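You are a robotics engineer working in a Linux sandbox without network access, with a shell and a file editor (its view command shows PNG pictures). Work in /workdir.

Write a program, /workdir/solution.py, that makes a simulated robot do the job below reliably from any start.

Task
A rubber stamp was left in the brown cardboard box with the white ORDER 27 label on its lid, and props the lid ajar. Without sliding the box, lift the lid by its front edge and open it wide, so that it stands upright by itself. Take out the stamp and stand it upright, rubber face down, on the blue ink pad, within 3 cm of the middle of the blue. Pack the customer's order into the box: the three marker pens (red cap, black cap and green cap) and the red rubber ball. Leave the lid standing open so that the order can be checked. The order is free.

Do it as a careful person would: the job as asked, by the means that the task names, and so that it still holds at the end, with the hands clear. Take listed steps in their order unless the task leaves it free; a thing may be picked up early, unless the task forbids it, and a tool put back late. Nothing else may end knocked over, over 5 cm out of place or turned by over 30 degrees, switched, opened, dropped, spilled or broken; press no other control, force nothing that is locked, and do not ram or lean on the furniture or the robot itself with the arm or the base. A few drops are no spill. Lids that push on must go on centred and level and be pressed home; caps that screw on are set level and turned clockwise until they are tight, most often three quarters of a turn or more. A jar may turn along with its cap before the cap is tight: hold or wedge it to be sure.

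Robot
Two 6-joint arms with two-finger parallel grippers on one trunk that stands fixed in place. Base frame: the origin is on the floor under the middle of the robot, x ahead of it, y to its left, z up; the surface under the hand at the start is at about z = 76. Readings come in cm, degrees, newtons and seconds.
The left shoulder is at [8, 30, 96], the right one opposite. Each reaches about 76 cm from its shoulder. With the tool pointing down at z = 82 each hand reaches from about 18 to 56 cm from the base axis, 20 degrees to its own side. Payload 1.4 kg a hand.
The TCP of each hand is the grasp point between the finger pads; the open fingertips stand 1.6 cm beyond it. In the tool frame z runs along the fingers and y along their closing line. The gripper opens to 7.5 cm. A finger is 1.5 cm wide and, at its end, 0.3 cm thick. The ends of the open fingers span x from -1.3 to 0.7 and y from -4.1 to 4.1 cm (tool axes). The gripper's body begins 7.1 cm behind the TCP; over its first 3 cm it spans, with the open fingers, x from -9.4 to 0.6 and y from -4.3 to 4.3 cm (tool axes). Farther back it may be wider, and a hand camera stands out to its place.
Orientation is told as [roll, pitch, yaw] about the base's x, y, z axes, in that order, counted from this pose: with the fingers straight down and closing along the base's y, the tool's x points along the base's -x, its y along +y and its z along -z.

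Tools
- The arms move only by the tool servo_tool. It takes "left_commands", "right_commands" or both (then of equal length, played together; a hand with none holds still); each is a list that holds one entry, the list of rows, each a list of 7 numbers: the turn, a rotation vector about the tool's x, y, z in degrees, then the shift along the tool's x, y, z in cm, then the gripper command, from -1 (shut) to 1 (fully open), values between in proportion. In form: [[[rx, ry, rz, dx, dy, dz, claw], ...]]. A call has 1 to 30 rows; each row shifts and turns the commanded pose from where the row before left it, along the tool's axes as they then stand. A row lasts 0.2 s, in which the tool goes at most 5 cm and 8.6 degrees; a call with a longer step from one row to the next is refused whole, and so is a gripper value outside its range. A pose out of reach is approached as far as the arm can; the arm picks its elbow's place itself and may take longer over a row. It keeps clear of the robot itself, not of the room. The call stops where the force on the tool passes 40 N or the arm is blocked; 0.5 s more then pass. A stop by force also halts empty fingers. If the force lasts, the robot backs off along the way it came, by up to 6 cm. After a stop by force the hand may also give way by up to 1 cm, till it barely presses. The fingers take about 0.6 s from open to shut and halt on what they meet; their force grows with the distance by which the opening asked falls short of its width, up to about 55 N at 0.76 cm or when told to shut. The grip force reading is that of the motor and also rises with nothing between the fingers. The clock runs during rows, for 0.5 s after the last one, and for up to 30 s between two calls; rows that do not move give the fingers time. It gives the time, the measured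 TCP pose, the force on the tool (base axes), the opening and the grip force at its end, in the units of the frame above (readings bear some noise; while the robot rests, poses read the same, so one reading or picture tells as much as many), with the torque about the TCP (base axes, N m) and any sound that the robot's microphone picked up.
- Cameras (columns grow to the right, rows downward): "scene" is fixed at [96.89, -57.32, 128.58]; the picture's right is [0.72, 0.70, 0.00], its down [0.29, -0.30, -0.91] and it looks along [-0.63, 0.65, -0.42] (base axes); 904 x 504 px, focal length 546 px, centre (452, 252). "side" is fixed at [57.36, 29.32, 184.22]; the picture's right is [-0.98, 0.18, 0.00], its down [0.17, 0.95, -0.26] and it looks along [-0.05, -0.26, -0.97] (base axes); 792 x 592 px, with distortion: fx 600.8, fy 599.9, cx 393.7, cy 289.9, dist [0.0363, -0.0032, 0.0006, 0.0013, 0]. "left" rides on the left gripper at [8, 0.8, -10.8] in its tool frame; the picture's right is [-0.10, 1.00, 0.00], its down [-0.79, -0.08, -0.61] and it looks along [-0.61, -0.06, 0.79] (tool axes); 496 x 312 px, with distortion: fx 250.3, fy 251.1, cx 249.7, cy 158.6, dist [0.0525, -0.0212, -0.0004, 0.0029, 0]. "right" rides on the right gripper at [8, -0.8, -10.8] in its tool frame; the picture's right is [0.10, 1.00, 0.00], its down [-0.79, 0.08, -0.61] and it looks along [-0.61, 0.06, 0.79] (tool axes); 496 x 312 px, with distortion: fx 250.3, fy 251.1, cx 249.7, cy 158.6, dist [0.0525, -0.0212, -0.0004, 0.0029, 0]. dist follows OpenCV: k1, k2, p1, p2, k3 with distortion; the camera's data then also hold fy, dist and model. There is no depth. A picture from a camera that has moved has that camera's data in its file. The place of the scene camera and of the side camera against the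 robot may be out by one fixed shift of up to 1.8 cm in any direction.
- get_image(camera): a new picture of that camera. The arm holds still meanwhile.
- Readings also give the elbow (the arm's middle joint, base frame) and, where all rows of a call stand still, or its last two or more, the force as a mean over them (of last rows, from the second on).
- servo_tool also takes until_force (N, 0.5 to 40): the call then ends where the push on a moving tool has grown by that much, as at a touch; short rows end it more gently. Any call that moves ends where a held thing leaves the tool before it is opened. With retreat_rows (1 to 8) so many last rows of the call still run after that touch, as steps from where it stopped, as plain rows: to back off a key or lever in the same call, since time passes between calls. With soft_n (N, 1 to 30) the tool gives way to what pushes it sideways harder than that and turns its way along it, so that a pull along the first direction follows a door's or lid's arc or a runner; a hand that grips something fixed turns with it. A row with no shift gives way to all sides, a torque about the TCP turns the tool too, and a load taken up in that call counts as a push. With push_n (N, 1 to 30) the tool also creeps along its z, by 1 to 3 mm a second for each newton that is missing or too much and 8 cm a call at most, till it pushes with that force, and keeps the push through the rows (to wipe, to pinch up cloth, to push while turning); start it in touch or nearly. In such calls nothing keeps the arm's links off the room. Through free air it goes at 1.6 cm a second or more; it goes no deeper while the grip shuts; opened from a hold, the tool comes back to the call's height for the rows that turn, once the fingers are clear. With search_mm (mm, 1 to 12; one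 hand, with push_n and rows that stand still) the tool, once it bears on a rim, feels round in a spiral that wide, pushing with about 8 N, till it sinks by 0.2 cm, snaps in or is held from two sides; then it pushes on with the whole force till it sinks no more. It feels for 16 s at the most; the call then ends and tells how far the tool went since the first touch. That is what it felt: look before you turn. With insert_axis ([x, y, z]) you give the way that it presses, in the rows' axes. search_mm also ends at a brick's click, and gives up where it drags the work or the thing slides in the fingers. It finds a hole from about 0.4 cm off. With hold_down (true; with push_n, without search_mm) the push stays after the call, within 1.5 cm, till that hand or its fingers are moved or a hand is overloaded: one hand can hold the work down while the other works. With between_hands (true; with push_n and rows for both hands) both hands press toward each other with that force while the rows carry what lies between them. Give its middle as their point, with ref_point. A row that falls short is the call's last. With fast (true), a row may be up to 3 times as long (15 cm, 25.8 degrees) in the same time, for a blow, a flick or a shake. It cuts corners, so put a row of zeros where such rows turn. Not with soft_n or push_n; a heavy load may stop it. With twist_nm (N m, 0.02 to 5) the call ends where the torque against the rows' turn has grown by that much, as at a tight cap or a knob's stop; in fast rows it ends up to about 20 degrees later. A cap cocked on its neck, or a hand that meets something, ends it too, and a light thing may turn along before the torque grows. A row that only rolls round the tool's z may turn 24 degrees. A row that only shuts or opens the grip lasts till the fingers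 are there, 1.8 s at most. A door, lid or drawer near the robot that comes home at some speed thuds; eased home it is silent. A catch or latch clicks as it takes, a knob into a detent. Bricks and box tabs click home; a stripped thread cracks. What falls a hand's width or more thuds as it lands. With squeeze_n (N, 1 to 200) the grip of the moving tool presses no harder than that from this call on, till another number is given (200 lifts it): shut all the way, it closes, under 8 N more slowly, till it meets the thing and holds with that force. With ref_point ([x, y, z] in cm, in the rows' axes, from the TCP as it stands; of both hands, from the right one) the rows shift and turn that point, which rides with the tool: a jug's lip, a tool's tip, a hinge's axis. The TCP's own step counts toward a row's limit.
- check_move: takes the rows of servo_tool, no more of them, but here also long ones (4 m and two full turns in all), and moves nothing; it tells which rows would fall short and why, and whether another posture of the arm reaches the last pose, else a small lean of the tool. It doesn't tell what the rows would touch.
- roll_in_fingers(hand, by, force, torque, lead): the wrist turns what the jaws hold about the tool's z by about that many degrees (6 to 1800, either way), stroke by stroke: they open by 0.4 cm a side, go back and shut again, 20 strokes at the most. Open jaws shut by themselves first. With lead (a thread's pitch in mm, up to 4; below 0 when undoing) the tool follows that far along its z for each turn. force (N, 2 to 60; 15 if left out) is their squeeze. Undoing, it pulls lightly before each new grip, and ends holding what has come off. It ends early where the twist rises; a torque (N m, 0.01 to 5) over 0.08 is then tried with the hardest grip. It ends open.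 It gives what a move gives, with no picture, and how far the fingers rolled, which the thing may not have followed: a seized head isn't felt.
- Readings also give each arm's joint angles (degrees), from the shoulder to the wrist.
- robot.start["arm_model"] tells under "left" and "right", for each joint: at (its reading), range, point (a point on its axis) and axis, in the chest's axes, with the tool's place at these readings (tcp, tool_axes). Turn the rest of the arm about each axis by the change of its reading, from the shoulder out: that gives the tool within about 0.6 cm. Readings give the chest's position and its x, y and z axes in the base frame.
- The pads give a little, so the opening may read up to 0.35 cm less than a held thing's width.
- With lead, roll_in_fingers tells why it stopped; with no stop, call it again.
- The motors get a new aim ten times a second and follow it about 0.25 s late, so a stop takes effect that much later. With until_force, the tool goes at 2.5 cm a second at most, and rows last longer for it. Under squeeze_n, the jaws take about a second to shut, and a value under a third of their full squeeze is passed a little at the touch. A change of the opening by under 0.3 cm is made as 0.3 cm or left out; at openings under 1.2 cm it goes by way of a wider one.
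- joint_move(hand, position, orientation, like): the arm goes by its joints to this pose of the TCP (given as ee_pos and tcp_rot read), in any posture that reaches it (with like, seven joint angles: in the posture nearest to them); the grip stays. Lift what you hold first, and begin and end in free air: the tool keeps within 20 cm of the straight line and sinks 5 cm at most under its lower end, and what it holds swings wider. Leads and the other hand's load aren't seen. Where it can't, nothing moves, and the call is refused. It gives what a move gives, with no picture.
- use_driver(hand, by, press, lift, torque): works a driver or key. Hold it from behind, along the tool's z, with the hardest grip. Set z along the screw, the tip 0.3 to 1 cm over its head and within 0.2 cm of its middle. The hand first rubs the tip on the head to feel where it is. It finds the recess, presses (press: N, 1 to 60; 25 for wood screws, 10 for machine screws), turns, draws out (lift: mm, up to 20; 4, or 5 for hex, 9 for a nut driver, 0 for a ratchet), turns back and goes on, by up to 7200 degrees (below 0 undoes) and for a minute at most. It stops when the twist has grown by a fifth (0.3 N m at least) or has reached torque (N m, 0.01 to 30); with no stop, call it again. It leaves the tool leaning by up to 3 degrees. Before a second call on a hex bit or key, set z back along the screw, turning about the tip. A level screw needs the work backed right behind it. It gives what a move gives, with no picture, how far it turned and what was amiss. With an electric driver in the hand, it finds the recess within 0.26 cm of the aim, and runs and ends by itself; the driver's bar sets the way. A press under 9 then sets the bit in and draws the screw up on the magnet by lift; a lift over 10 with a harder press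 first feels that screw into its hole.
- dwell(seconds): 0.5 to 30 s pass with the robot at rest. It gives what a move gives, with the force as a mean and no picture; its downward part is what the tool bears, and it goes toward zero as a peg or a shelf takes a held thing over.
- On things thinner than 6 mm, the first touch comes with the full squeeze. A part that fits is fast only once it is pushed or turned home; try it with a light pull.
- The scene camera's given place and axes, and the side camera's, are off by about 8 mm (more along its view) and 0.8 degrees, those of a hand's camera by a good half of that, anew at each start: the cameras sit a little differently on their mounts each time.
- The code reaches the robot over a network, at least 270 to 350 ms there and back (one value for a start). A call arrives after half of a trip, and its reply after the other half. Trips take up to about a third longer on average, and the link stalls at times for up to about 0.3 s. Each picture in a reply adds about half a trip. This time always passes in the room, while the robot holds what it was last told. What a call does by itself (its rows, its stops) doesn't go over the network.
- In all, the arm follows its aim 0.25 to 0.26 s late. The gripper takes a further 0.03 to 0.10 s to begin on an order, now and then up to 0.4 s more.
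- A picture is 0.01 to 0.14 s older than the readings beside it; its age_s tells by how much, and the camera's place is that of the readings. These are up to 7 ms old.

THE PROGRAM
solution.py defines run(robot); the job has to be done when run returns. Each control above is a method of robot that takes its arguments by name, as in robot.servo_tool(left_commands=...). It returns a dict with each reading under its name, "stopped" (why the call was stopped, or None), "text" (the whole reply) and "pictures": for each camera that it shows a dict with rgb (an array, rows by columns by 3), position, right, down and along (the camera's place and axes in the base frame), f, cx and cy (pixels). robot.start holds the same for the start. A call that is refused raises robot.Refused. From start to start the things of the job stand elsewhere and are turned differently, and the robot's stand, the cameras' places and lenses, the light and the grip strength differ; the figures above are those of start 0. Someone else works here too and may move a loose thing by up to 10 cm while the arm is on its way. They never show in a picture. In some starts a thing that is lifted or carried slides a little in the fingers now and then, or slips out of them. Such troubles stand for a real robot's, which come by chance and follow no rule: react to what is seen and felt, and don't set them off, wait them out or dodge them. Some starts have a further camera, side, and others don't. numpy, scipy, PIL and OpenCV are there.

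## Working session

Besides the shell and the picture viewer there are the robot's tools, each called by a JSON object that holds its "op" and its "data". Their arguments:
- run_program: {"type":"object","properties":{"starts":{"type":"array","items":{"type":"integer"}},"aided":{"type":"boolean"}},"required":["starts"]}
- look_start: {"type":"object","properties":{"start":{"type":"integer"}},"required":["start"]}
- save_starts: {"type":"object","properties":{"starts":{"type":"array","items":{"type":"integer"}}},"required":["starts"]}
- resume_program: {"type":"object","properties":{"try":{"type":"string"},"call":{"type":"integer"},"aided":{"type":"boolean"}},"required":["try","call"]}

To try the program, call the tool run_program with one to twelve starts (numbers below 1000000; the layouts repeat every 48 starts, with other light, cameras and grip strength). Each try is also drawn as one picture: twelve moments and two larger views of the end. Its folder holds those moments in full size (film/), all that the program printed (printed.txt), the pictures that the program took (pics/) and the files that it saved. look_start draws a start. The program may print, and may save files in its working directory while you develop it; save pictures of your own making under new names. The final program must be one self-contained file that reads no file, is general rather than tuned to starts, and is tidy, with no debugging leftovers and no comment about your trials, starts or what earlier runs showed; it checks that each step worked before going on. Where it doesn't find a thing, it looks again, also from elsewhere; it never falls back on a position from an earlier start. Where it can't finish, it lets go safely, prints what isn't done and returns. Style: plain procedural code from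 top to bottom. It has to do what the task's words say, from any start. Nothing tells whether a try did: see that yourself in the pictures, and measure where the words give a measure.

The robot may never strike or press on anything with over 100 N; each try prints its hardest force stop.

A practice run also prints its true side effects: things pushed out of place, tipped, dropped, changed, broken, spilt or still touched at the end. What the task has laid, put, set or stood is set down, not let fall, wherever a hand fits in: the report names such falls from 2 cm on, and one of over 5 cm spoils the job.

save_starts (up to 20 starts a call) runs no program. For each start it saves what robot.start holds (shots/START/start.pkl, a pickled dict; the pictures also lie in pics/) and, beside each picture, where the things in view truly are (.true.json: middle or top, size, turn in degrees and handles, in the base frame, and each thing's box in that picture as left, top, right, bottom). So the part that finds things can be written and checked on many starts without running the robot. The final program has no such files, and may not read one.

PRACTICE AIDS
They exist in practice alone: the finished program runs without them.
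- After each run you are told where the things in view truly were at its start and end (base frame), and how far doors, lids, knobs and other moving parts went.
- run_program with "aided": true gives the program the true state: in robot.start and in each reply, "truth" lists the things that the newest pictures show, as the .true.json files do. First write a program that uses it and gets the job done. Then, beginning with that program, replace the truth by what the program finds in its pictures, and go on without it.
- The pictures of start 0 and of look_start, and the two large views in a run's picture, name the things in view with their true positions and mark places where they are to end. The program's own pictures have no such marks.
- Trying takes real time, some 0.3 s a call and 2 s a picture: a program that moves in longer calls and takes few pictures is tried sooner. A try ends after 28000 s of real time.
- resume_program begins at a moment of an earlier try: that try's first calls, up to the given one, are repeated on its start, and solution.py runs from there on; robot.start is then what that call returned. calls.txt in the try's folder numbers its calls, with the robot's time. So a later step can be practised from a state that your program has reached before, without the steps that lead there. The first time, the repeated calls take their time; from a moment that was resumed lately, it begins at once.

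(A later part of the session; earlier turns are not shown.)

{"op": "run_program", "data": {"starts": [312,313,314,315,316,317,318,319,320,321,322,324]}}

```text
start 312: the program ran to its end; ended at 671 s after 245 calls; force stops 0; side effects: none; picture: runs/045_start312/film.png
truly, at the start (base frame, cm): box lid middle [65.3, -15.0, 82.3], turned to 7.7 degrees (shut 0.0, open 98.0); ink pad top [59.2, 26.0, 77.4], turned 78.0 degrees; marker pen middle [47.0, 7.0, 76.9], turned 0.0 degrees; marker pen middle [57.0, 9.0, 76.9], turned -115.0 degrees; marker pen middle [51.0, -35.0, 76.9], turned 0.0 degrees; rubber ball middle [41.0, 14.5, 78.2], turned -167.0 degrees; ink pad middle [55.7, 26.8, 76.8], turned 78.0 degrees; order box middle [64.9, -15.0, 78.9], turned 0.0 degrees; lid right back tab middle [68.1, 35.7, 76.1], turned to 0.0 degrees (shut 88.0, open 0.0); lid right back tab middle [68.4, 35.2, 76.3], turned to 0.0 degrees (shut 88.0, open 0.0); lid right flap middle [67.8, 20.9, 76.1], turned to 0.0 degrees (shut 73.0, open 0.0); lid right flap middle [68.3, 20.4, 76.3], turned to 0.0 degrees (shut 73.0, open 0.0); lid right corner tab middle [67.7, 7.3, 76.1], turned to 0.0 degrees (shut 85.0, open 0.0); tray right flap middle [69.0, 51.0, 76.3], turned to -0.0 degrees (shut 90.0, open 0.0); lid right corner tab middle [68.3, 6.8, 76.3], turned to 0.0 degrees (shut 85.0, open 0.0); tray right flap middle [68.8, 51.5, 76.1], turned to 0.0 degrees (shut 90.0, open 0.0)
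truly, at the end (base frame, cm): box lid middle [82.6, -15.0, 87.6], turned to 96.2 degrees (shut 0.0, open 98.0); rubber stamp middle [59.3, 26.4, 81.3], turned -88.0 degrees; ink pad top [59.2, 26.0, 77.4], turned 78.0 degrees; marker pen middle [62.0, -19.7, 77.1], turned -4.0 degrees; order box tray top [65.0, -15.0, 76.2], turned 0.0 degrees; marker pen middle [64.7, -15.6, 77.1], turned 180.0 degrees; marker pen middle [62.6, -12.6, 77.1], turned 1.0 degrees; rubber ball middle [62.5, -8.8, 78.4], turned -139.0 degrees; ink pad middle [55.7, 26.8, 76.8], turned 78.0 degrees; order box middle [65.0, -15.0, 78.9], turned 0.0 degrees; box lid middle [51.9, -69.4, 93.6], turned to -0.0 degrees (shut 0.0, open 98.0); box lid middle [52.1, -70.3, 100.1], turned to -0.0 degrees (shut 0.0, open 98.0); takeaway box middle [51.3, -68.4, 111.1], turned 176.0 degrees
truly, parts that move: box lid turns from 0 (shut) to 98 (open) degrees: 7.7 at the start, 7.7 to 97.1 on the way, 96.2 at the end; lid right back tab turns from 88 (shut) to 0 (open) degrees: 0 at the start, 0 to 0 on the way, 0 at the end; lid right back tab turns from 88 (shut) to 0 (open) degrees: 0 at the start, 0 to 0 on the way, 0 at the end; lid right flap turns from 73 (shut) to 0 (open) degrees: 0 at the start, 0 to 0 on the way, 0 at the end; lid right flap turns from 73 (shut) to 0 (open) degrees: 0 at the start, 0 to 0 on the way, 0 at the end; lid right corner tab turns from 85 (shut) to 0 (open) degrees: 0 at the start, 0 to 0 on the way, 0 at the end; tray right flap turns from 90 (shut) to 0 (open) degrees: -0 at the start, -0 to -0 on the way, -0 at the end; lid right corner tab turns from 85 (shut) to 0 (open) degrees: 0 at the start, 0 to 0 on the way, 0 at the end
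The lid stands open, the stamp is on the pad and the order is packed.

start 313: the program ran to its end; ended at 541 s after 211 calls; force stops 0; side effects: none; picture: runs/045_start313/film.png
truly, at the start (base frame, cm): box lid middle [55.3, -10.0, 82.3], turned to 7.7 degrees (shut 0.0, open 98.0); ink pad top [39.1, 35.8, 77.4], turned 132.0 degrees; marker pen middle [37.0, 12.0, 76.9], turned 0.0 degrees; marker pen middle [47.0, 14.0, 76.9], turned -115.0 degrees; marker pen middle [41.0, -30.0, 76.9], turned 0.0 degrees; rubber ball middle [34.2, 20.0, 78.2], turned 179.0 degrees; ink pad middle [36.4, 33.4, 76.8], turned 132.0 degrees; lid right flap middle [57.8, 25.9, 76.1], turned to 0.0 degrees (shut 73.0, open 0.0); lid right flap middle [58.3, 25.4, 76.3], turned to 0.0 degrees (shut 73.0, open 0.0); lid right back tab middle [58.4, 40.2, 76.3], turned to 0.0 degrees (shut 88.0, open 0.0); order box middle [54.9, -10.0, 78.9], turned 0.0 degrees; lid right corner tab middle [57.7, 12.3, 76.1], turned to 0.0 degrees (shut 85.0, open 0.0); lid right corner tab middle [58.3, 11.8, 76.3], turned to 0.0 degrees (shut 85.0, open 0.0); tray right flap middle [59.0, 56.0, 76.3], turned to -0.0 degrees (shut 90.0, open 0.0); tray right flap middle [58.8, 56.5, 76.1], turned to 0.0 degrees (shut 90.0, open 0.0); box lid middle [41.9, -64.4, 93.6], turned to -0.0 degrees (shut 0.0, open 98.0)
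truly, at the end (base frame, cm): box lid middle [72.8, -10.0, 87.5], turned to 97.1 degrees (shut 0.0, open 98.0); rubber stamp middle [39.2, 36.0, 81.3], turned -48.0 degrees; ink pad top [39.1, 35.8, 77.4], turned 132.0 degrees; marker pen middle [54.8, -11.4, 77.1], turned 1.0 degrees; order box tray top [55.0, -10.0, 76.2], turned 0.0 degrees; marker pen middle [57.2, -7.9, 77.1], turned -179.0 degrees; marker pen middle [52.4, -15.4, 77.1], turned -1.0 degrees; rubber ball middle [51.0, -3.6, 78.4], turned 166.0 degrees; ink pad middle [36.4, 33.4, 76.8], turned 132.0 degrees; box lid middle [41.9, -64.4, 93.6], turned to -0.0 degrees (shut 0.0, open 98.0); box lid middle [42.1, -65.3, 100.1], turned to -0.0 degrees (shut 0.0, open 98.0); box lid middle [42.0, -65.3, 87.2], turned to -0.0 degrees (shut 0.0, open 98.0); box lid middle [41.6, -63.4, 112.9], turned to -0.0 degrees (shut 0.0, open 98.0); box lid middle [41.8, -65.8, 106.5], turned to -0.0 degrees (shut 0.0, open 98.0); order box middle [55.0, -10.0, 78.9], turned 0.0 degrees; lid right back tab middle [58.1, 40.7, 76.1], turned to 0.0 degrees (shut 88.0, open 0.0)
truly, parts that move: box lid turns from 0 (shut) to 98 (open) degrees: 7.7 at the start, 7.7 to 7.7 on the way, 7.7 at the end; lid right flap turns from 73 (shut) to 0 (open) degrees: 0 at the start, 0 to 0 on the way, 0 at the end; lid right flap turns from 73 (shut) to 0 (open) degrees: 0 at the start, 0 to 0 on the way, 0 at the end; lid right back tab turns from 88 (shut) to 0 (open) degrees: 0 at the start, 0 to 0 on the way, 0 at the end; lid right corner tab turns from 85 (shut) to 0 (open) degrees: 0 at the start, 0 to 0 on the way, 0 at the end; lid right corner tab turns from 85 (shut) to 0 (open) degrees: 0 at the start, 0 to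 0 on the way, 0 at the end; tray right flap turns from 90 (shut) to 0 (open) degrees: -0 at the start, -0 to -0 on the way, -0 at the end; tray right flap turns from 90 (shut) to 0 (open) degrees: 0 at the start, 0 to 0 on the way, 0 at the end
The lid stands open, the stamp is on the pad and the order is packed.

start 314: the program ran to its end; ended at 792 s after 294 calls; force stops 0; side effects: none; picture: runs/045_start314/film.png
truly, at the start (base frame, cm): box lid middle [65.3, -15.0, 82.3], turned to 7.7 degrees (shut 0.0, open 98.0); ink pad top [48.6, 29.5, 77.4], turned -108.0 degrees; marker pen middle [47.0, 7.0, 76.9], turned 0.0 degrees; marker pen middle [57.0, 9.0, 76.9], turned -115.0 degrees; marker pen middle [51.0, -35.0, 76.9], turned 0.0 degrees; rubber ball middle [39.6, 15.2, 78.2], turned 8.0 degrees; ink pad middle [52.0, 28.4, 76.8], turned -108.0 degrees; order box middle [64.9, -15.0, 78.9], turned 0.0 degrees; lid right back tab middle [68.1, 35.7, 76.1], turned to 0.0 degrees (shut 88.0, open 0.0); lid right back tab middle [68.4, 35.2, 76.3], turned to 0.0 degrees (shut 88.0, open 0.0); lid right flap middle [67.8, 20.9, 76.1], turned to 0.0 degrees (shut 73.0, open 0.0); lid right flap middle [68.3, 20.4, 76.3], turned to 0.0 degrees (shut 73.0, open 0.0); tray right flap middle [69.0, 51.0, 76.3], turned to -0.0 degrees (shut 90.0, open 0.0); tray right flap middle [68.8, 51.5, 76.1], turned to 0.0 degrees (shut 90.0, open 0.0); lid right corner tab middle [67.7, 7.3, 76.1], turned to 0.0 degrees (shut 85.0, open 0.0); lid right corner tab middle [68.3, 6.8, 76.3], turned to 0.0 degrees (shut 85.0, open 0.0)
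truly, at the end (base frame, cm): box lid middle [82.7, -15.0, 87.6], turned to 96.2 degrees (shut 0.0, open 98.0); rubber stamp middle [48.7, 29.5, 81.3], turned -101.0 degrees; ink pad top [48.6, 29.5, 77.4], turned -108.0 degrees; marker pen middle [61.4, -19.8, 77.1], turned -2.0 degrees; order box tray top [65.1, -15.0, 76.2], turned 0.0 degrees; marker pen middle [61.7, -12.7, 77.1], turned -180.0 degrees; marker pen middle [63.5, -16.5, 77.1], turned 4.0 degrees; rubber ball middle [59.0, -9.0, 78.4], turned -15.0 degrees; ink pad middle [52.0, 28.4, 76.8], turned -108.0 degrees; order box middle [65.0, -15.0, 78.9], turned 0.0 degrees; box lid middle [51.9, -69.4, 93.6], turned to -0.0 degrees (shut 0.0, open 98.0)
truly, parts that move: box lid turns from 0 (shut) to 98 (open) degrees: 7.7 at the start, 7.7 to 97.1 on the way, 96.2 at the end; lid right back tab turns from 88 (shut) to 0 (open) degrees: 0 at the start, 0 to 0 on the way, 0 at the end; lid right back tab turns from 88 (shut) to 0 (open) degrees: 0 at the start, 0 to 0 on the way, 0 at the end; lid right flap turns from 73 (shut) to 0 (open) degrees: 0 at the start, 0 to 0 on the way, 0 at the end; lid right flap turns from 73 (shut) to 0 (open) degrees: 0 at the start, 0 to 0 on the way, 0 at the end; tray right flap turns from 90 (shut) to 0 (open) degrees: -0 at the start, -0 to -0 on the way, -0 at the end; tray right flap turns from 90 (shut) to 0 (open) degrees: 0 at the start, 0 to 0 on the way, 0 at the end; lid right corner tab turns from 85 (shut) to 0 (open) degrees: 0 at the start, 0 to 0 on the way, 0 at the end
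The lid stands open, the stamp is on the pad and the order is packed.

start 315: the program ran to its end; ended at 630 s after 223 calls; force stops 0; side effects: none; picture: runs/045_start315/film.png
truly, at the start (base frame, cm): box lid middle [60.3, -5.0, 82.3], turned to 7.7 degrees (shut 0.0, open 98.0); ink pad top [44.4, 43.9, 77.4], turned -160.0 degrees; marker pen middle [42.0, 17.0, 76.9], turned 0.0 degrees; marker pen middle [52.0, 19.0, 76.9], turned -115.0 degrees; marker pen middle [46.0, -25.0, 76.9], turned 0.0 degrees; rubber ball middle [35.5, 27.3, 78.2], turned -4.0 degrees; ink pad middle [45.7, 40.5, 76.8], turned -160.0 degrees; lid right flap middle [62.8, 30.9, 76.1], turned to 0.0 degrees (shut 73.0, open 0.0); lid right flap middle [63.3, 30.4, 76.3], turned to 0.0 degrees (shut 73.0, open 0.0); lid right corner tab middle [62.7, 17.3, 76.1], turned to 0.0 degrees (shut 85.0, open 0.0); lid right corner tab middle [63.3, 16.8, 76.3], turned to 0.0 degrees (shut 85.0, open 0.0); lid right back tab middle [63.4, 45.2, 76.3], turned to 0.0 degrees (shut 88.0, open 0.0); box lid middle [46.9, -59.4, 93.6], turned to -0.0 degrees (shut 0.0, open 98.0); takeaway box middle [46.6, -59.4, 91.8], turned 177.0 degrees; box lid middle [47.0, -60.3, 87.2], turned to -0.0 degrees (shut 0.0, open 98.0); box lid middle [47.2, -59.6, 80.8], turned to -0.0 degrees (shut 0.0, open 98.0)
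truly, at the end (base frame, cm): box lid middle [77.6, -5.0, 87.6], turned to 96.2 degrees (shut 0.0, open 98.0); rubber stamp middle [44.1, 44.2, 81.3], turned 15.0 degrees; ink pad top [44.4, 43.9, 77.4], turned -160.0 degrees; marker pen middle [57.9, -9.6, 77.1], turned -1.0 degrees; order box tray top [60.0, -5.0, 76.2], turned 0.0 degrees; marker pen middle [57.5, -5.8, 77.1], turned 176.0 degrees; marker pen middle [57.5, -2.7, 77.1], turned -1.0 degrees; rubber ball middle [57.7, 1.0, 78.4], turned 1.0 degrees; ink pad middle [45.7, 40.5, 76.8], turned -160.0 degrees; box lid middle [46.9, -59.4, 93.6], turned to -0.0 degrees (shut 0.0, open 98.0); box lid middle [47.1, -60.3, 100.1], turned to -0.0 degrees (shut 0.0, open 98.0); takeaway box middle [46.6, -59.4, 91.8], turned 177.0 degrees; takeaway box middle [46.3, -58.4, 111.1], turned 176.0 degrees; box lid middle [47.0, -60.3, 87.2], turned to -0.0 degrees (shut 0.0, open 98.0); box lid middle [46.8, -60.8, 106.5], turned to -0.0 degrees (shut 0.0, open 98.0); box lid middle [46.6, -58.4, 112.9], turned to -0.0 degrees (shut 0.0, open 98.0)
truly, parts that move: box lid turns from 0 (shut) to 98 (open) degrees: 7.7 at the start, 7.7 to 7.7 on the way, 7.7 at the end; lid right flap turns from 73 (shut) to 0 (open) degrees: 0 at the start, 0 to 0 on the way, 0 at the end; lid right flap turns from 73 (shut) to 0 (open) degrees: 0 at the start, 0 to 0 on the way, 0 at the end; lid right corner tab turns from 85 (shut) to 0 (open) degrees: 0 at the start, 0 to 0 on the way, 0 at the end; lid right corner tab turns from 85 (shut) to 0 (open) degrees: 0 at the start, 0 to 0 on the way, 0 at the end; lid right back tab turns from 88 (shut) to 0 (open) degrees: 0 at the start, 0 to 0 on the way, 0 at the end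; box lid turns from 0 (shut) to 98 (open) degrees: -0 at the start, -0 to -0 on the way, -0 at the end; box lid turns from 0 (shut) to 98 (open) degrees: -0 at the start, -0 to -0 on the way, -0 at the end
The lid stands open, the stamp is on the pad and the order is packed.

start 316: the program ran to its end; ended at 523 s after 210 calls; force stops 0; side effects: none; picture: runs/045_start316/film.png
truly, at the start (base frame, cm): box lid middle [42.6, -49.7, 82.3], turned to 7.7 degrees (shut 0.0, open 98.0); ink pad top [64.2, -7.8, 77.4], turned 17.0 degrees; marker pen middle [45.3, -21.2, 76.9], turned -45.0 degrees; marker pen middle [53.7, -26.9, 76.9], turned -160.0 degrees; marker pen middle [18.4, -53.7, 76.9], turned -45.0 degrees; rubber ball middle [44.6, -12.1, 78.2], turned 77.0 degrees; order box middle [42.4, -49.5, 78.9], turned -45.0 degrees; takeaway box middle [-5.6, -78.5, 91.8], turned 132.0 degrees; box lid middle [-5.3, -78.7, 93.6], turned to -0.0 degrees (shut 0.0, open 98.0); box lid middle [-5.9, -79.4, 87.2], turned to -0.0 degrees (shut 0.0, open 98.0); box lid middle [-5.2, -79.1, 80.8], turned to -0.0 degrees (shut 0.0, open 98.0); box lid middle [-5.9, -79.5, 100.1], turned to -0.0 degrees (shut 0.0, open 98.0); takeaway box middle [-6.6, -79.4, 104.6], turned 132.0 degrees; takeaway box middle [-5.1, -77.5, 111.1], turned 131.0 degrees; box lid middle [-6.3, -79.7, 106.5], turned to -0.0 degrees (shut 0.0, open 98.0); box lid middle [11.3, -98.2, 87.2], turned to -0.0 degrees (shut 0.0, open 98.0)
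truly, at the end (base frame, cm): box lid middle [54.8, -62.0, 87.7], turned to 95.4 degrees (shut 0.0, open 98.0); rubber stamp middle [63.6, -7.9, 81.3], turned -154.0 degrees; ink pad top [64.2, -7.8, 77.4], turned 17.0 degrees; marker pen middle [40.6, -49.2, 77.1], turned -41.0 degrees; order box tray top [42.5, -49.6, 76.2], turned -45.0 degrees; marker pen middle [37.4, -51.1, 77.2], turned 137.0 degrees; marker pen middle [42.8, -46.5, 77.1], turned -43.0 degrees; rubber ball middle [44.2, -41.6, 78.4], turned 62.0 degrees; order box middle [42.5, -49.6, 78.9], turned -45.0 degrees; lid right corner tab middle [60.2, -36.4, 76.3], turned to 0.0 degrees (shut 85.0, open 0.0); lid right corner tab middle [60.1, -35.6, 76.1], turned to 0.0 degrees (shut 85.0, open 0.0); lid right flap middle [69.8, -26.8, 76.3], turned to 0.0 degrees (shut 73.0, open 0.0); lid right flap middle [69.8, -26.1, 76.1], turned to 0.0 degrees (shut 73.0, open 0.0)
truly, parts that move: box lid turns from 0 (shut) to 98 (open) degrees: 7.7 at the start, 7.7 to 7.7 on the way, 7.7 at the end; box lid turns from 0 (shut) to 98 (open) degrees: -0 at the start, -0 to -0 on the way, -0 at the end; box lid turns from 0 (shut) to 98 (open) degrees: -0 at the start, -0 to -0 on the way, -0 at the end; box lid turns from 0 (shut) to 98 (open) degrees: -0 at the start, -0 to -0 on the way, -0 at the end; box lid turns from 0 (shut) to 98 (open) degrees: -0 at the start, -0 to -0 on the way, -0 at the end; box lid turns from 0 (shut) to 98 (open) degrees: -0 at the start, -0 to -0 on the way, -0 at the end; box lid turns from 0 (shut) to 98 (open) degrees: -0 at the start, -0 to -0 on the way, -0 at the end; box lid turns from 0 (shut) to 98 (open) degrees: 7.7 at the start, 7.7 to 96.9 on the way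, 95.4 at the end
The lid stands open, the stamp is on the pad and the order is packed.

start 317: the program ran to its end; ended at 574 s after 221 calls; force stops 0; side effects: none; picture: runs/045_start317/film.png
truly, at the start (base frame, cm): box lid middle [55.3, -10.0, 82.3], turned to 7.7 degrees (shut 0.0, open 98.0); ink pad top [48.1, 35.6, 77.4], turned 95.0 degrees; marker pen middle [37.0, 12.0, 76.9], turned 0.0 degrees; marker pen middle [47.0, 14.0, 76.9], turned -115.0 degrees; marker pen middle [41.0, -30.0, 76.9], turned 0.0 degrees; rubber ball middle [32.1, 30.5, 78.2], turned 175.0 degrees; ink pad middle [44.5, 35.3, 76.8], turned 95.0 degrees; lid right flap middle [57.8, 25.9, 76.1], turned to 0.0 degrees (shut 73.0, open 0.0); lid right flap middle [58.3, 25.4, 76.3], turned to 0.0 degrees (shut 73.0, open 0.0); lid right back tab middle [58.4, 40.2, 76.3], turned to 0.0 degrees (shut 88.0, open 0.0); lid right back tab middle [58.1, 40.7, 76.1], turned to 0.0 degrees (shut 88.0, open 0.0); order box middle [54.9, -10.0, 78.9], turned 0.0 degrees; lid right corner tab middle [57.7, 12.3, 76.1], turned to 0.0 degrees (shut 85.0, open 0.0); lid right corner tab middle [58.3, 11.8, 76.3], turned to 0.0 degrees (shut 85.0, open 0.0); tray right flap middle [59.0, 56.0, 76.3], turned to -0.0 degrees (shut 90.0, open 0.0); tray right flap middle [58.8, 56.5, 76.1], turned to 0.0 degrees (shut 90.0, open 0.0)
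truly, at the end (base frame, cm): box lid middle [72.3, -10.0, 87.8], turned to 94.5 degrees (shut 0.0, open 98.0); rubber stamp middle [48.0, 35.2, 81.3], turned -69.0 degrees; ink pad top [48.1, 35.6, 77.4], turned 95.0 degrees; marker pen middle [52.1, -14.7, 77.1], turned 0.0 degrees; order box tray top [55.0, -10.0, 76.2], turned 0.0 degrees; marker pen middle [54.2, -10.4, 77.1], turned 178.0 degrees; marker pen middle [59.3, -7.9, 77.1], turned 4.0 degrees; rubber ball middle [50.3, -4.2, 78.4], turned -164.0 degrees; ink pad middle [44.5, 35.3, 76.8], turned 95.0 degrees; box lid middle [41.9, -64.4, 93.6], turned to -0.0 degrees (shut 0.0, open 98.0); box lid middle [42.1, -65.3, 100.1], turned to -0.0 degrees (shut 0.0, open 98.0); takeaway box middle [41.6, -64.4, 91.8], turned 177.0 degrees; box lid middle [42.0, -65.3, 87.2], turned to -0.0 degrees (shut 0.0, open 98.0); box lid middle [41.6, -63.4, 112.9], turned to -0.0 degrees (shut 0.0, open 98.0); order box middle [55.0, -10.0, 78.9], turned 0.0 degrees; lid right back tab middle [58.1, 40.7, 76.1], turned to 0.0 degrees (shut 88.0, open 0.0)
truly, parts that move: box lid turns from 0 (shut) to 98 (open) degrees: 7.7 at the start, 7.7 to 96.4 on the way, 94.5 at the end; lid right flap turns from 73 (shut) to 0 (open) degrees: 0 at the start, 0 to 0 on the way, 0 at the end; lid right flap turns from 73 (shut) to 0 (open) degrees: 0 at the start, 0 to 0 on the way, 0 at the end; lid right back tab turns from 88 (shut) to 0 (open) degrees: 0 at the start, 0 to 0 on the way, 0 at the end; lid right back tab turns from 88 (shut) to 0 (open) degrees: 0 at the start, 0 to 0 on the way, 0 at the end; lid right corner tab turns from 85 (shut) to 0 (open) degrees: 0 at the start, 0 to 0 on the way, 0 at the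 end; lid right corner tab turns from 85 (shut) to 0 (open) degrees: 0 at the start, 0 to 0 on the way, 0 at the end; tray right flap turns from 90 (shut) to 0 (open) degrees: -0 at the start, -0 to -0 on the way, -0 at the end
The lid stands open, the stamp is on the pad and the order is packed.

start 318: the program ran to its end; ended at 600 s after 223 calls; force stops 0; side effects: none; picture: runs/045_start318/film.png
truly, at the start (base frame, cm): box lid middle [60.3, -10.0, 82.3], turned to 7.7 degrees (shut 0.0, open 98.0); ink pad top [51.3, 38.4, 77.4], turned -11.0 degrees; marker pen middle [42.0, 12.0, 76.9], turned 0.0 degrees; marker pen middle [52.0, 14.0, 76.9], turned -115.0 degrees; marker pen middle [46.0, -30.0, 76.9], turned 0.0 degrees; rubber ball middle [35.3, 23.2, 78.2], turned -99.0 degrees; ink pad middle [52.0, 42.0, 76.8], turned -11.0 degrees; lid right flap middle [62.8, 25.9, 76.1], turned to 0.0 degrees (shut 73.0, open 0.0); lid right flap middle [63.3, 25.4, 76.3], turned to 0.0 degrees (shut 73.0, open 0.0); lid right back tab middle [63.4, 40.2, 76.3], turned to 0.0 degrees (shut 88.0, open 0.0); lid right back tab middle [63.1, 40.7, 76.1], turned to 0.0 degrees (shut 88.0, open 0.0); order box middle [59.9, -10.0, 78.9], turned 0.0 degrees; lid right corner tab middle [62.7, 12.3, 76.1], turned to 0.0 degrees (shut 85.0, open 0.0); lid right corner tab middle [63.3, 11.8, 76.3], turned to 0.0 degrees (shut 85.0, open 0.0); box lid middle [46.9, -64.4, 93.6], turned to -0.0 degrees (shut 0.0, open 98.0); box lid middle [47.0, -65.3, 87.2], turned to -0.0 degrees (shut 0.0, open 98.0)
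truly, at the end (base frame, cm): box lid middle [77.9, -10.0, 87.4], turned to 97.8 degrees (shut 0.0, open 98.0); rubber stamp middle [51.2, 38.4, 81.3], turned -10.0 degrees; ink pad top [51.3, 38.4, 77.4], turned -11.0 degrees; marker pen middle [57.0, -11.4, 77.1], turned 2.0 degrees; order box tray top [60.0, -10.0, 76.2], turned 0.0 degrees; marker pen middle [59.5, -14.6, 77.1], turned -177.0 degrees; marker pen middle [57.0, -7.8, 77.1], turned -2.0 degrees; rubber ball middle [58.4, -4.2, 78.4], turned -109.0 degrees; ink pad middle [52.0, 42.0, 76.8], turned -11.0 degrees; box lid middle [46.9, -64.4, 93.6], turned to -0.0 degrees (shut 0.0, open 98.0); box lid middle [47.1, -65.3, 100.1], turned to -0.0 degrees (shut 0.0, open 98.0); box lid middle [46.6, -63.4, 112.9], turned to -0.0 degrees (shut 0.0, open 98.0); box lid middle [46.8, -65.8, 106.5], turned to -0.0 degrees (shut 0.0, open 98.0); box lid middle [47.0, -65.3, 87.2], turned to -0.0 degrees (shut 0.0, open 98.0); takeaway box middle [46.5, -65.8, 104.6], turned 177.0 degrees; takeaway box middle [46.4, -62.7, 117.5], turned 177.0 degrees
truly, parts that move: box lid turns from 0 (shut) to 98 (open) degrees: 7.7 at the start, 7.7 to 97.9 on the way, 97.8 at the end; lid right flap turns from 73 (shut) to 0 (open) degrees: 0 at the start, 0 to 0 on the way, 0 at the end; lid right flap turns from 73 (shut) to 0 (open) degrees: 0 at the start, 0 to 0 on the way, 0 at the end; lid right back tab turns from 88 (shut) to 0 (open) degrees: 0 at the start, 0 to 0 on the way, 0 at the end; lid right back tab turns from 88 (shut) to 0 (open) degrees: 0 at the start, 0 to 0 on the way, 0 at the end; lid right corner tab turns from 85 (shut) to 0 (open) degrees: 0 at the start, 0 to 0 on the way, 0 at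 the end; lid right corner tab turns from 85 (shut) to 0 (open) degrees: 0 at the start, 0 to 0 on the way, 0 at the end; box lid turns from 0 (shut) to 98 (open) degrees: -0 at the start, -0 to -0 on the way, -0 at the end
The lid stands open, the stamp is on the pad and the order is packed.

start 319: the program ran to its end; ended at 734 s after 254 calls; force stops 0; side effects: none; picture: runs/045_start319/film.png
truly, at the start (base frame, cm): box lid middle [65.3, -10.0, 82.3], turned to 7.7 degrees (shut 0.0, open 98.0); ink pad top [60.5, 37.4, 77.4], turned 85.0 degrees; marker pen middle [47.0, 12.0, 76.9], turned 0.0 degrees; marker pen middle [57.0, 14.0, 76.9], turned -115.0 degrees; marker pen middle [51.0, -30.0, 76.9], turned 0.0 degrees; rubber ball middle [43.6, 35.1, 78.2], turned -6.0 degrees; ink pad middle [56.9, 37.7, 76.8], turned 85.0 degrees; lid right flap middle [67.8, 25.9, 76.1], turned to 0.0 degrees (shut 73.0, open 0.0); lid right flap middle [68.3, 25.4, 76.3], turned to 0.0 degrees (shut 73.0, open 0.0); order box middle [64.9, -10.0, 78.9], turned 0.0 degrees; lid right back tab middle [68.1, 40.7, 76.1], turned to 0.0 degrees (shut 88.0, open 0.0); lid right back tab middle [68.4, 40.2, 76.3], turned to 0.0 degrees (shut 88.0, open 0.0); lid right corner tab middle [67.7, 12.3, 76.1], turned to 0.0 degrees (shut 85.0, open 0.0); lid right corner tab middle [68.3, 11.8, 76.3], turned to 0.0 degrees (shut 85.0, open 0.0); box lid middle [51.9, -64.4, 93.6], turned to -0.0 degrees (shut 0.0, open 98.0); box lid middle [52.0, -65.3, 87.2], turned to -0.0 degrees (shut 0.0, open 98.0)
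truly, at the end (base frame, cm): box lid middle [81.9, -10.0, 87.9], turned to 93.2 degrees (shut 0.0, open 98.0); rubber stamp middle [60.9, 37.4, 81.3], turned -95.0 degrees; ink pad top [60.5, 37.4, 77.4], turned 85.0 degrees; marker pen middle [62.0, -11.1, 77.1], turned -1.0 degrees; order box tray top [64.9, -10.1, 76.2], turned 0.0 degrees; marker pen middle [65.0, -14.3, 77.1], turned -175.0 degrees; marker pen middle [63.2, -7.6, 77.1], turned 0.0 degrees; rubber ball middle [59.5, -3.4, 78.4], turned -6.0 degrees; ink pad middle [56.9, 37.7, 76.8], turned 85.0 degrees; box lid middle [51.9, -64.4, 93.6], turned to -0.0 degrees (shut 0.0, open 98.0); box lid middle [52.1, -65.3, 100.1], turned to -0.0 degrees (shut 0.0, open 98.0); takeaway box middle [51.7, -65.3, 98.2], turned 176.0 degrees; box lid middle [52.0, -65.3, 87.2], turned to -0.0 degrees (shut 0.0, open 98.0); box lid middle [51.6, -63.4, 112.9], turned to -0.0 degrees (shut 0.0, open 98.0); box lid middle [52.2, -64.6, 80.8], turned to -0.0 degrees (shut 0.0, open 98.0); takeaway box middle [51.4, -62.7, 117.5], turned 177.0 degrees
truly, parts that move: box lid turns from 0 (shut) to 98 (open) degrees: 7.7 at the start, 7.7 to 7.7 on the way, 7.7 at the end; lid right flap turns from 73 (shut) to 0 (open) degrees: 0 at the start, 0 to 0 on the way, 0 at the end; lid right flap turns from 73 (shut) to 0 (open) degrees: 0 at the start, 0 to 0 on the way, 0 at the end; lid right back tab turns from 88 (shut) to 0 (open) degrees: 0 at the start, 0 to 0 on the way, 0 at the end; lid right back tab turns from 88 (shut) to 0 (open) degrees: 0 at the start, 0 to 0 on the way, 0 at the end; lid right corner tab turns from 85 (shut) to 0 (open) degrees: 0 at the start, 0 to 0 on the way, 0 at the end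; lid right corner tab turns from 85 (shut) to 0 (open) degrees: 0 at the start, 0 to 0 on the way, 0 at the end; box lid turns from 0 (shut) to 98 (open) degrees: -0 at the start, -0 to -0 on the way, -0 at the end
The lid stands open, the stamp is on the pad and the order is packed.

start 320: the program ran to its end; ended at 605 s after 224 calls; force stops 0; side effects: none; picture: runs/045_start320/film.png
truly, at the start (base frame, cm): box lid middle [60.3, -5.0, 82.3], turned to 7.7 degrees (shut 0.0, open 98.0); ink pad top [45.2, 50.6, 77.4], turned -174.0 degrees; marker pen middle [42.0, 17.0, 76.9], turned 0.0 degrees; marker pen middle [52.0, 19.0, 76.9], turned -115.0 degrees; marker pen middle [46.0, -25.0, 76.9], turned 0.0 degrees; rubber ball middle [34.9, 39.4, 78.2], turned -100.0 degrees; ink pad middle [45.6, 47.0, 76.8], turned -174.0 degrees; lid right flap middle [62.8, 30.9, 76.1], turned to 0.0 degrees (shut 73.0, open 0.0); lid right flap middle [63.3, 30.4, 76.3], turned to 0.0 degrees (shut 73.0, open 0.0); lid right corner tab middle [62.7, 17.3, 76.1], turned to 0.0 degrees (shut 85.0, open 0.0); lid right corner tab middle [63.3, 16.8, 76.3], turned to 0.0 degrees (shut 85.0, open 0.0); lid right back tab middle [63.4, 45.2, 76.3], turned to 0.0 degrees (shut 88.0, open 0.0); lid right back tab middle [63.1, 45.7, 76.1], turned to 0.0 degrees (shut 88.0, open 0.0); box lid middle [46.9, -59.4, 93.6], turned to -0.0 degrees (shut 0.0, open 98.0); box lid middle [47.0, -60.3, 87.2], turned to -0.0 degrees (shut 0.0, open 98.0); box lid middle [47.2, -59.6, 80.8], turned to -0.0 degrees (shut 0.0, open 98.0)
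truly, at the end (base frame, cm): box lid middle [77.7, -5.0, 87.5], turned to 97.0 degrees (shut 0.0, open 98.0); rubber stamp middle [45.7, 50.9, 81.3], turned 9.0 degrees; ink pad top [45.2, 50.6, 77.4], turned -174.0 degrees; marker pen middle [57.7, -6.0, 77.2], turned -2.0 degrees; order box tray top [60.0, -5.0, 76.2], turned 0.0 degrees; marker pen middle [58.7, -9.6, 77.1], turned -178.0 degrees; marker pen middle [59.7, -3.1, 77.1], turned 2.0 degrees; rubber ball middle [56.5, 1.9, 78.4], turned -100.0 degrees; ink pad middle [45.6, 47.0, 76.8], turned -174.0 degrees; box lid middle [46.9, -59.4, 93.6], turned to -0.0 degrees (shut 0.0, open 98.0); box lid middle [47.1, -60.3, 100.1], turned to -0.0 degrees (shut 0.0, open 98.0); takeaway box middle [46.6, -59.4, 91.8], turned 177.0 degrees; takeaway box middle [46.7, -60.3, 98.2], turned 176.0 degrees; takeaway box middle [46.3, -58.4, 111.1], turned 176.0 degrees; box lid middle [47.0, -60.3, 87.2], turned to -0.0 degrees (shut 0.0, open 98.0); box lid middle [46.8, -60.8, 106.5], turned to -0.0 degrees (shut 0.0, open 98.0)
truly, parts that move: box lid turns from 0 (shut) to 98 (open) degrees: 7.7 at the start, 7.7 to 97.5 on the way, 97 at the end; lid right flap turns from 73 (shut) to 0 (open) degrees: 0 at the start, 0 to 0 on the way, 0 at the end; lid right flap turns from 73 (shut) to 0 (open) degrees: 0 at the start, 0 to 0 on the way, 0 at the end; lid right corner tab turns from 85 (shut) to 0 (open) degrees: 0 at the start, 0 to 0 on the way, 0 at the end; lid right corner tab turns from 85 (shut) to 0 (open) degrees: 0 at the start, 0 to 0 on the way, 0 at the end; lid right back tab turns from 88 (shut) to 0 (open) degrees: 0 at the start, 0 to 0 on the way, 0 at the end; lid right back tab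 turns from 88 (shut) to 0 (open) degrees: 0 at the start, 0 to 0 on the way, 0 at the end; box lid turns from 0 (shut) to 98 (open) degrees: -0 at the start, -0 to -0 on the way, -0 at the end
The lid stands open, the stamp is on the pad and the order is packed.

start 321: the program ran to its end; ended at 597 s after 220 calls; force stops 0; side effects: none; picture: runs/045_start321/film.png
truly, at the start (base frame, cm): box lid middle [65.3, -5.0, 82.3], turned to 7.7 degrees (shut 0.0, open 98.0); ink pad top [59.0, 45.3, 77.4], turned 131.0 degrees; marker pen middle [47.0, 17.0, 76.9], turned 0.0 degrees; marker pen middle [57.0, 19.0, 76.9], turned -115.0 degrees; marker pen middle [51.0, -25.0, 76.9], turned 0.0 degrees; rubber ball middle [42.6, 32.4, 78.2], turned 173.0 degrees; ink pad middle [56.3, 42.9, 76.8], turned 131.0 degrees; lid right flap middle [67.8, 30.9, 76.1], turned to 0.0 degrees (shut 73.0, open 0.0); lid right flap middle [68.3, 30.4, 76.3], turned to 0.0 degrees (shut 73.0, open 0.0); box lid middle [51.9, -59.4, 93.6], turned to -0.0 degrees (shut 0.0, open 98.0); box lid middle [52.0, -60.3, 87.2], turned to -0.0 degrees (shut 0.0, open 98.0); box lid middle [52.2, -59.6, 80.8], turned to -0.0 degrees (shut 0.0, open 98.0); lid right corner tab middle [67.7, 17.3, 76.1], turned to 0.0 degrees (shut 85.0, open 0.0); takeaway box middle [51.7, -60.3, 85.3], turned 178.0 degrees; lid right corner tab middle [68.3, 16.8, 76.3], turned to 0.0 degrees (shut 85.0, open 0.0); takeaway box middle [51.7, -60.3, 98.2], turned 176.0 degrees
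truly, at the end (base frame, cm): box lid middle [82.5, -5.0, 87.7], turned to 95.6 degrees (shut 0.0, open 98.0); rubber stamp middle [59.4, 45.4, 81.3], turned -47.0 degrees; ink pad top [59.0, 45.3, 77.4], turned 131.0 degrees; marker pen middle [63.2, -6.3, 77.1], turned -3.0 degrees; order box tray top [65.0, -5.0, 76.2], turned 0.0 degrees; marker pen middle [63.6, -2.8, 77.1], turned 178.0 degrees; marker pen middle [62.7, -9.9, 77.1], turned 1.0 degrees; rubber ball middle [64.6, 1.6, 78.4], turned 155.0 degrees; box lid middle [51.9, -59.4, 93.6], turned to -0.0 degrees (shut 0.0, open 98.0); box lid middle [52.1, -60.3, 100.1], turned to -0.0 degrees (shut 0.0, open 98.0); takeaway box middle [51.6, -59.4, 91.8], turned 177.0 degrees; takeaway box middle [51.7, -60.3, 98.2], turned 176.0 degrees; ink pad middle [56.3, 42.9, 76.8], turned 131.0 degrees; box lid middle [52.0, -60.3, 87.2], turned to -0.0 degrees (shut 0.0, open 98.0); takeaway box middle [51.3, -58.4, 111.1], turned 176.0 degrees; box lid middle [51.8, -60.8, 106.5], turned to -0.0 degrees (shut 0.0, open 98.0)
truly, parts that move: box lid turns from 0 (shut) to 98 (open) degrees: 7.7 at the start, 7.7 to 7.7 on the way, 7.7 at the end; lid right flap turns from 73 (shut) to 0 (open) degrees: 0 at the start, 0 to 0 on the way, 0 at the end; lid right flap turns from 73 (shut) to 0 (open) degrees: 0 at the start, 0 to 0 on the way, 0 at the end; box lid turns from 0 (shut) to 98 (open) degrees: -0 at the start, -0 to -0 on the way, -0 at the end; box lid turns from 0 (shut) to 98 (open) degrees: -0 at the start, -0 to -0 on the way, -0 at the end; box lid turns from 0 (shut) to 98 (open) degrees: -0 at the start, -0 to -0 on the way, -0 at the end; lid right corner tab turns from 85 (shut) to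 0 (open) degrees: 0 at the start, 0 to 0 on the way, 0 at the end; lid right corner tab turns from 85 (shut) to 0 (open) degrees: 0 at the start, 0 to 0 on the way, 0 at the end
The lid stands open, the stamp is on the pad and the order is packed.

start 322: the program ran to its end; ended at 589 s after 225 calls; force stops 0; side effects: none; picture: runs/045_start322/film.png
truly, at the start (base frame, cm): box lid middle [60.3, -15.0, 82.3], turned to 7.7 degrees (shut 0.0, open 98.0); ink pad top [47.9, 31.2, 77.4], turned 121.0 degrees; marker pen middle [42.0, 7.0, 76.9], turned 0.0 degrees; marker pen middle [52.0, 9.0, 76.9], turned -115.0 degrees; marker pen middle [46.0, -35.0, 76.9], turned 0.0 degrees; rubber ball middle [38.9, 14.9, 78.2], turned -30.0 degrees; ink pad middle [44.8, 29.3, 76.8], turned 121.0 degrees; order box middle [59.9, -15.0, 78.9], turned 0.0 degrees; lid right back tab middle [63.1, 35.7, 76.1], turned to 0.0 degrees (shut 88.0, open 0.0); lid right back tab middle [63.4, 35.2, 76.3], turned to 0.0 degrees (shut 88.0, open 0.0); lid right flap middle [62.8, 20.9, 76.1], turned to 0.0 degrees (shut 73.0, open 0.0); lid right flap middle [63.3, 20.4, 76.3], turned to 0.0 degrees (shut 73.0, open 0.0); tray right flap middle [64.0, 51.0, 76.3], turned to -0.0 degrees (shut 90.0, open 0.0); lid right corner tab middle [62.7, 7.3, 76.1], turned to 0.0 degrees (shut 85.0, open 0.0); tray right flap middle [63.8, 51.5, 76.1], turned to 0.0 degrees (shut 90.0, open 0.0); lid right corner tab middle [63.3, 6.8, 76.3], turned to 0.0 degrees (shut 85.0, open 0.0)
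truly, at the end (base frame, cm): box lid middle [77.9, -15.0, 87.5], turned to 97.5 degrees (shut 0.0, open 98.0); rubber stamp middle [47.3, 31.1, 81.3], turned -62.0 degrees; ink pad top [47.9, 31.2, 77.4], turned 121.0 degrees; marker pen middle [57.0, -20.0, 77.1], turned -2.0 degrees; order box tray top [60.0, -15.0, 76.2], turned 0.0 degrees; marker pen middle [57.9, -16.0, 77.1], turned 180.0 degrees; marker pen middle [57.5, -13.2, 77.1], turned -3.0 degrees; rubber ball middle [57.9, -9.2, 78.4], turned -74.0 degrees; ink pad middle [44.8, 29.3, 76.8], turned 121.0 degrees; order box middle [60.0, -15.0, 78.9], turned 0.0 degrees; box lid middle [46.9, -69.4, 93.6], turned to -0.0 degrees (shut 0.0, open 98.0); box lid middle [47.1, -70.3, 100.1], turned to -0.0 degrees (shut 0.0, open 98.0); takeaway box middle [46.6, -69.4, 91.8], turned 177.0 degrees; lid right back tab middle [63.1, 35.7, 76.1], turned to 0.0 degrees (shut 88.0, open 0.0); lid right back tab middle [63.4, 35.2, 76.3], turned to 0.0 degrees (shut 88.0, open 0.0); box lid middle [46.6, -68.4, 112.9], turned to -0.0 degrees (shut 0.0, open 98.0)
truly, parts that move: box lid turns from 0 (shut) to 98 (open) degrees: 7.7 at the start, 7.7 to 97.7 on the way, 97.5 at the end; lid right back tab turns from 88 (shut) to 0 (open) degrees: 0 at the start, 0 to 0 on the way, 0 at the end; lid right back tab turns from 88 (shut) to 0 (open) degrees: 0 at the start, 0 to 0 on the way, 0 at the end; lid right flap turns from 73 (shut) to 0 (open) degrees: 0 at the start, 0 to 0 on the way, 0 at the end; lid right flap turns from 73 (shut) to 0 (open) degrees: 0 at the start, 0 to 0 on the way, 0 at the end; tray right flap turns from 90 (shut) to 0 (open) degrees: -0 at the start, -0 to -0 on the way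, -0 at the end; lid right corner tab turns from 85 (shut) to 0 (open) degrees: 0 at the start, 0 to 0 on the way, 0 at the end; tray right flap turns from 90 (shut) to 0 (open) degrees: 0 at the start, 0 to 0 on the way, 0 at the end
The lid stands open, the stamp is on the pad and the order is packed.

start 324: the program ran to its end; ended at 638 s after 241 calls; force stops 0; side effects: none; picture: runs/045_start324/film.png
truly, at the start (base frame, cm): box lid middle [55.3, -5.0, 82.3], turned to 7.7 degrees (shut 0.0, open 98.0); ink pad top [45.8, 42.2, 77.4], turned 166.0 degrees; marker pen middle [37.0, 17.0, 76.9], turned 0.0 degrees; marker pen middle [47.0, 19.0, 76.9], turned -115.0 degrees; marker pen middle [41.0, -25.0, 76.9], turned 0.0 degrees; rubber ball middle [33.1, 33.2, 78.2], turned -163.0 degrees; ink pad middle [44.9, 38.7, 76.8], turned 166.0 degrees; lid right flap middle [57.8, 30.9, 76.1], turned to 0.0 degrees (shut 73.0, open 0.0); lid right flap middle [58.3, 30.4, 76.3], turned to 0.0 degrees (shut 73.0, open 0.0); lid right corner tab middle [57.7, 17.3, 76.1], turned to 0.0 degrees (shut 85.0, open 0.0); lid right corner tab middle [58.3, 16.8, 76.3], turned to 0.0 degrees (shut 85.0, open 0.0); lid right back tab middle [58.4, 45.2, 76.3], turned to 0.0 degrees (shut 88.0, open 0.0); lid right back tab middle [58.1, 45.7, 76.1], turned to 0.0 degrees (shut 88.0, open 0.0); box lid middle [41.9, -59.4, 93.6], turned to -0.0 degrees (shut 0.0, open 98.0); box lid middle [42.0, -60.3, 87.2], turned to -0.0 degrees (shut 0.0, open 98.0); box lid middle [42.2, -59.6, 80.8], turned to -0.0 degrees (shut 0.0, open 98.0)
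truly, at the end (base frame, cm): box lid middle [72.9, -5.0, 87.5], turned to 97.5 degrees (shut 0.0, open 98.0); rubber stamp middle [45.9, 42.5, 81.3], turned -16.0 degrees; ink pad top [45.8, 42.2, 77.4], turned 166.0 degrees; marker pen middle [52.7, -6.3, 77.0], turned 2.0 degrees; order box tray top [55.0, -5.0, 76.2], turned 0.0 degrees; marker pen middle [52.4, -2.2, 77.1], turned 178.0 degrees; marker pen middle [52.9, -9.9, 77.1], turned 2.0 degrees; rubber ball middle [49.7, 1.5, 78.4], turned 18.0 degrees; ink pad middle [44.9, 38.7, 76.8], turned 166.0 degrees; box lid middle [41.9, -59.4, 93.6], turned to -0.0 degrees (shut 0.0, open 98.0); box lid middle [42.1, -60.3, 100.1], turned to -0.0 degrees (shut 0.0, open 98.0); takeaway box middle [41.7, -60.3, 98.2], turned 176.0 degrees; takeaway box middle [41.3, -58.4, 111.1], turned 176.0 degrees; takeaway box middle [41.5, -60.8, 104.6], turned 177.0 degrees; box lid middle [42.0, -60.3, 87.2], turned to -0.0 degrees (shut 0.0, open 98.0); box lid middle [41.8, -60.8, 106.5], turned to -0.0 degrees (shut 0.0, open 98.0)
truly, parts that move: box lid turns from 0 (shut) to 98 (open) degrees: 7.7 at the start, 7.7 to 7.7 on the way, 7.7 at the end; lid right flap turns from 73 (shut) to 0 (open) degrees: 0 at the start, 0 to 0 on the way, 0 at the end; lid right flap turns from 73 (shut) to 0 (open) degrees: 0 at the start, 0 to 0 on the way, 0 at the end; lid right corner tab turns from 85 (shut) to 0 (open) degrees: 0 at the start, 0 to 0 on the way, 0 at the end; lid right corner tab turns from 85 (shut) to 0 (open) degrees: 0 at the start, 0 to 0 on the way, 0 at the end; lid right back tab turns from 88 (shut) to 0 (open) degrees: 0 at the start, 0 to 0 on the way, 0 at the end; lid right back tab turns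 from 88 (shut) to 0 (open) degrees: 0 at the start, 0 to 0 on the way, 0 at the end; box lid turns from 0 (shut) to 98 (open) degrees: -0 at the start, -0 to -0 on the way, -0 at the end
Setback: no clear way for the right arm
Setback: no clear way for the right arm
Setback: no clear way for the right arm
The lid stands open, the stamp is on the pad and the order is packed.
```

```bash
cd /workdir && cmp solution.py runs/045_start324/solution.py && cmp solution.py runs/042_start275/solution.py && echo same && grep -l Setback runs/04[2-5]_*/printed.txt; python3 - <<'E'
import glob
from PIL import Image, ImageDraw
ds=sorted(glob.glob('runs/045_*'))
W,H=480,270
m=Image.new('RGB',(W*3,H*4))
for i,d in enumerate(ds):
    f=sorted(glob.glob(d+'/film/*.png'))[-1]
    im=Image.open(f).convert('RGB').resize((W,H))
    ImageDraw.Draw(im).text((4,4),d[-3:],fill=(255,255,0))
    m.paste(im,(W*(i%3),H*(i//3)))
m.save('dev/m.png')
E
```

```text
same
runs/045_start324/printed.txt
```

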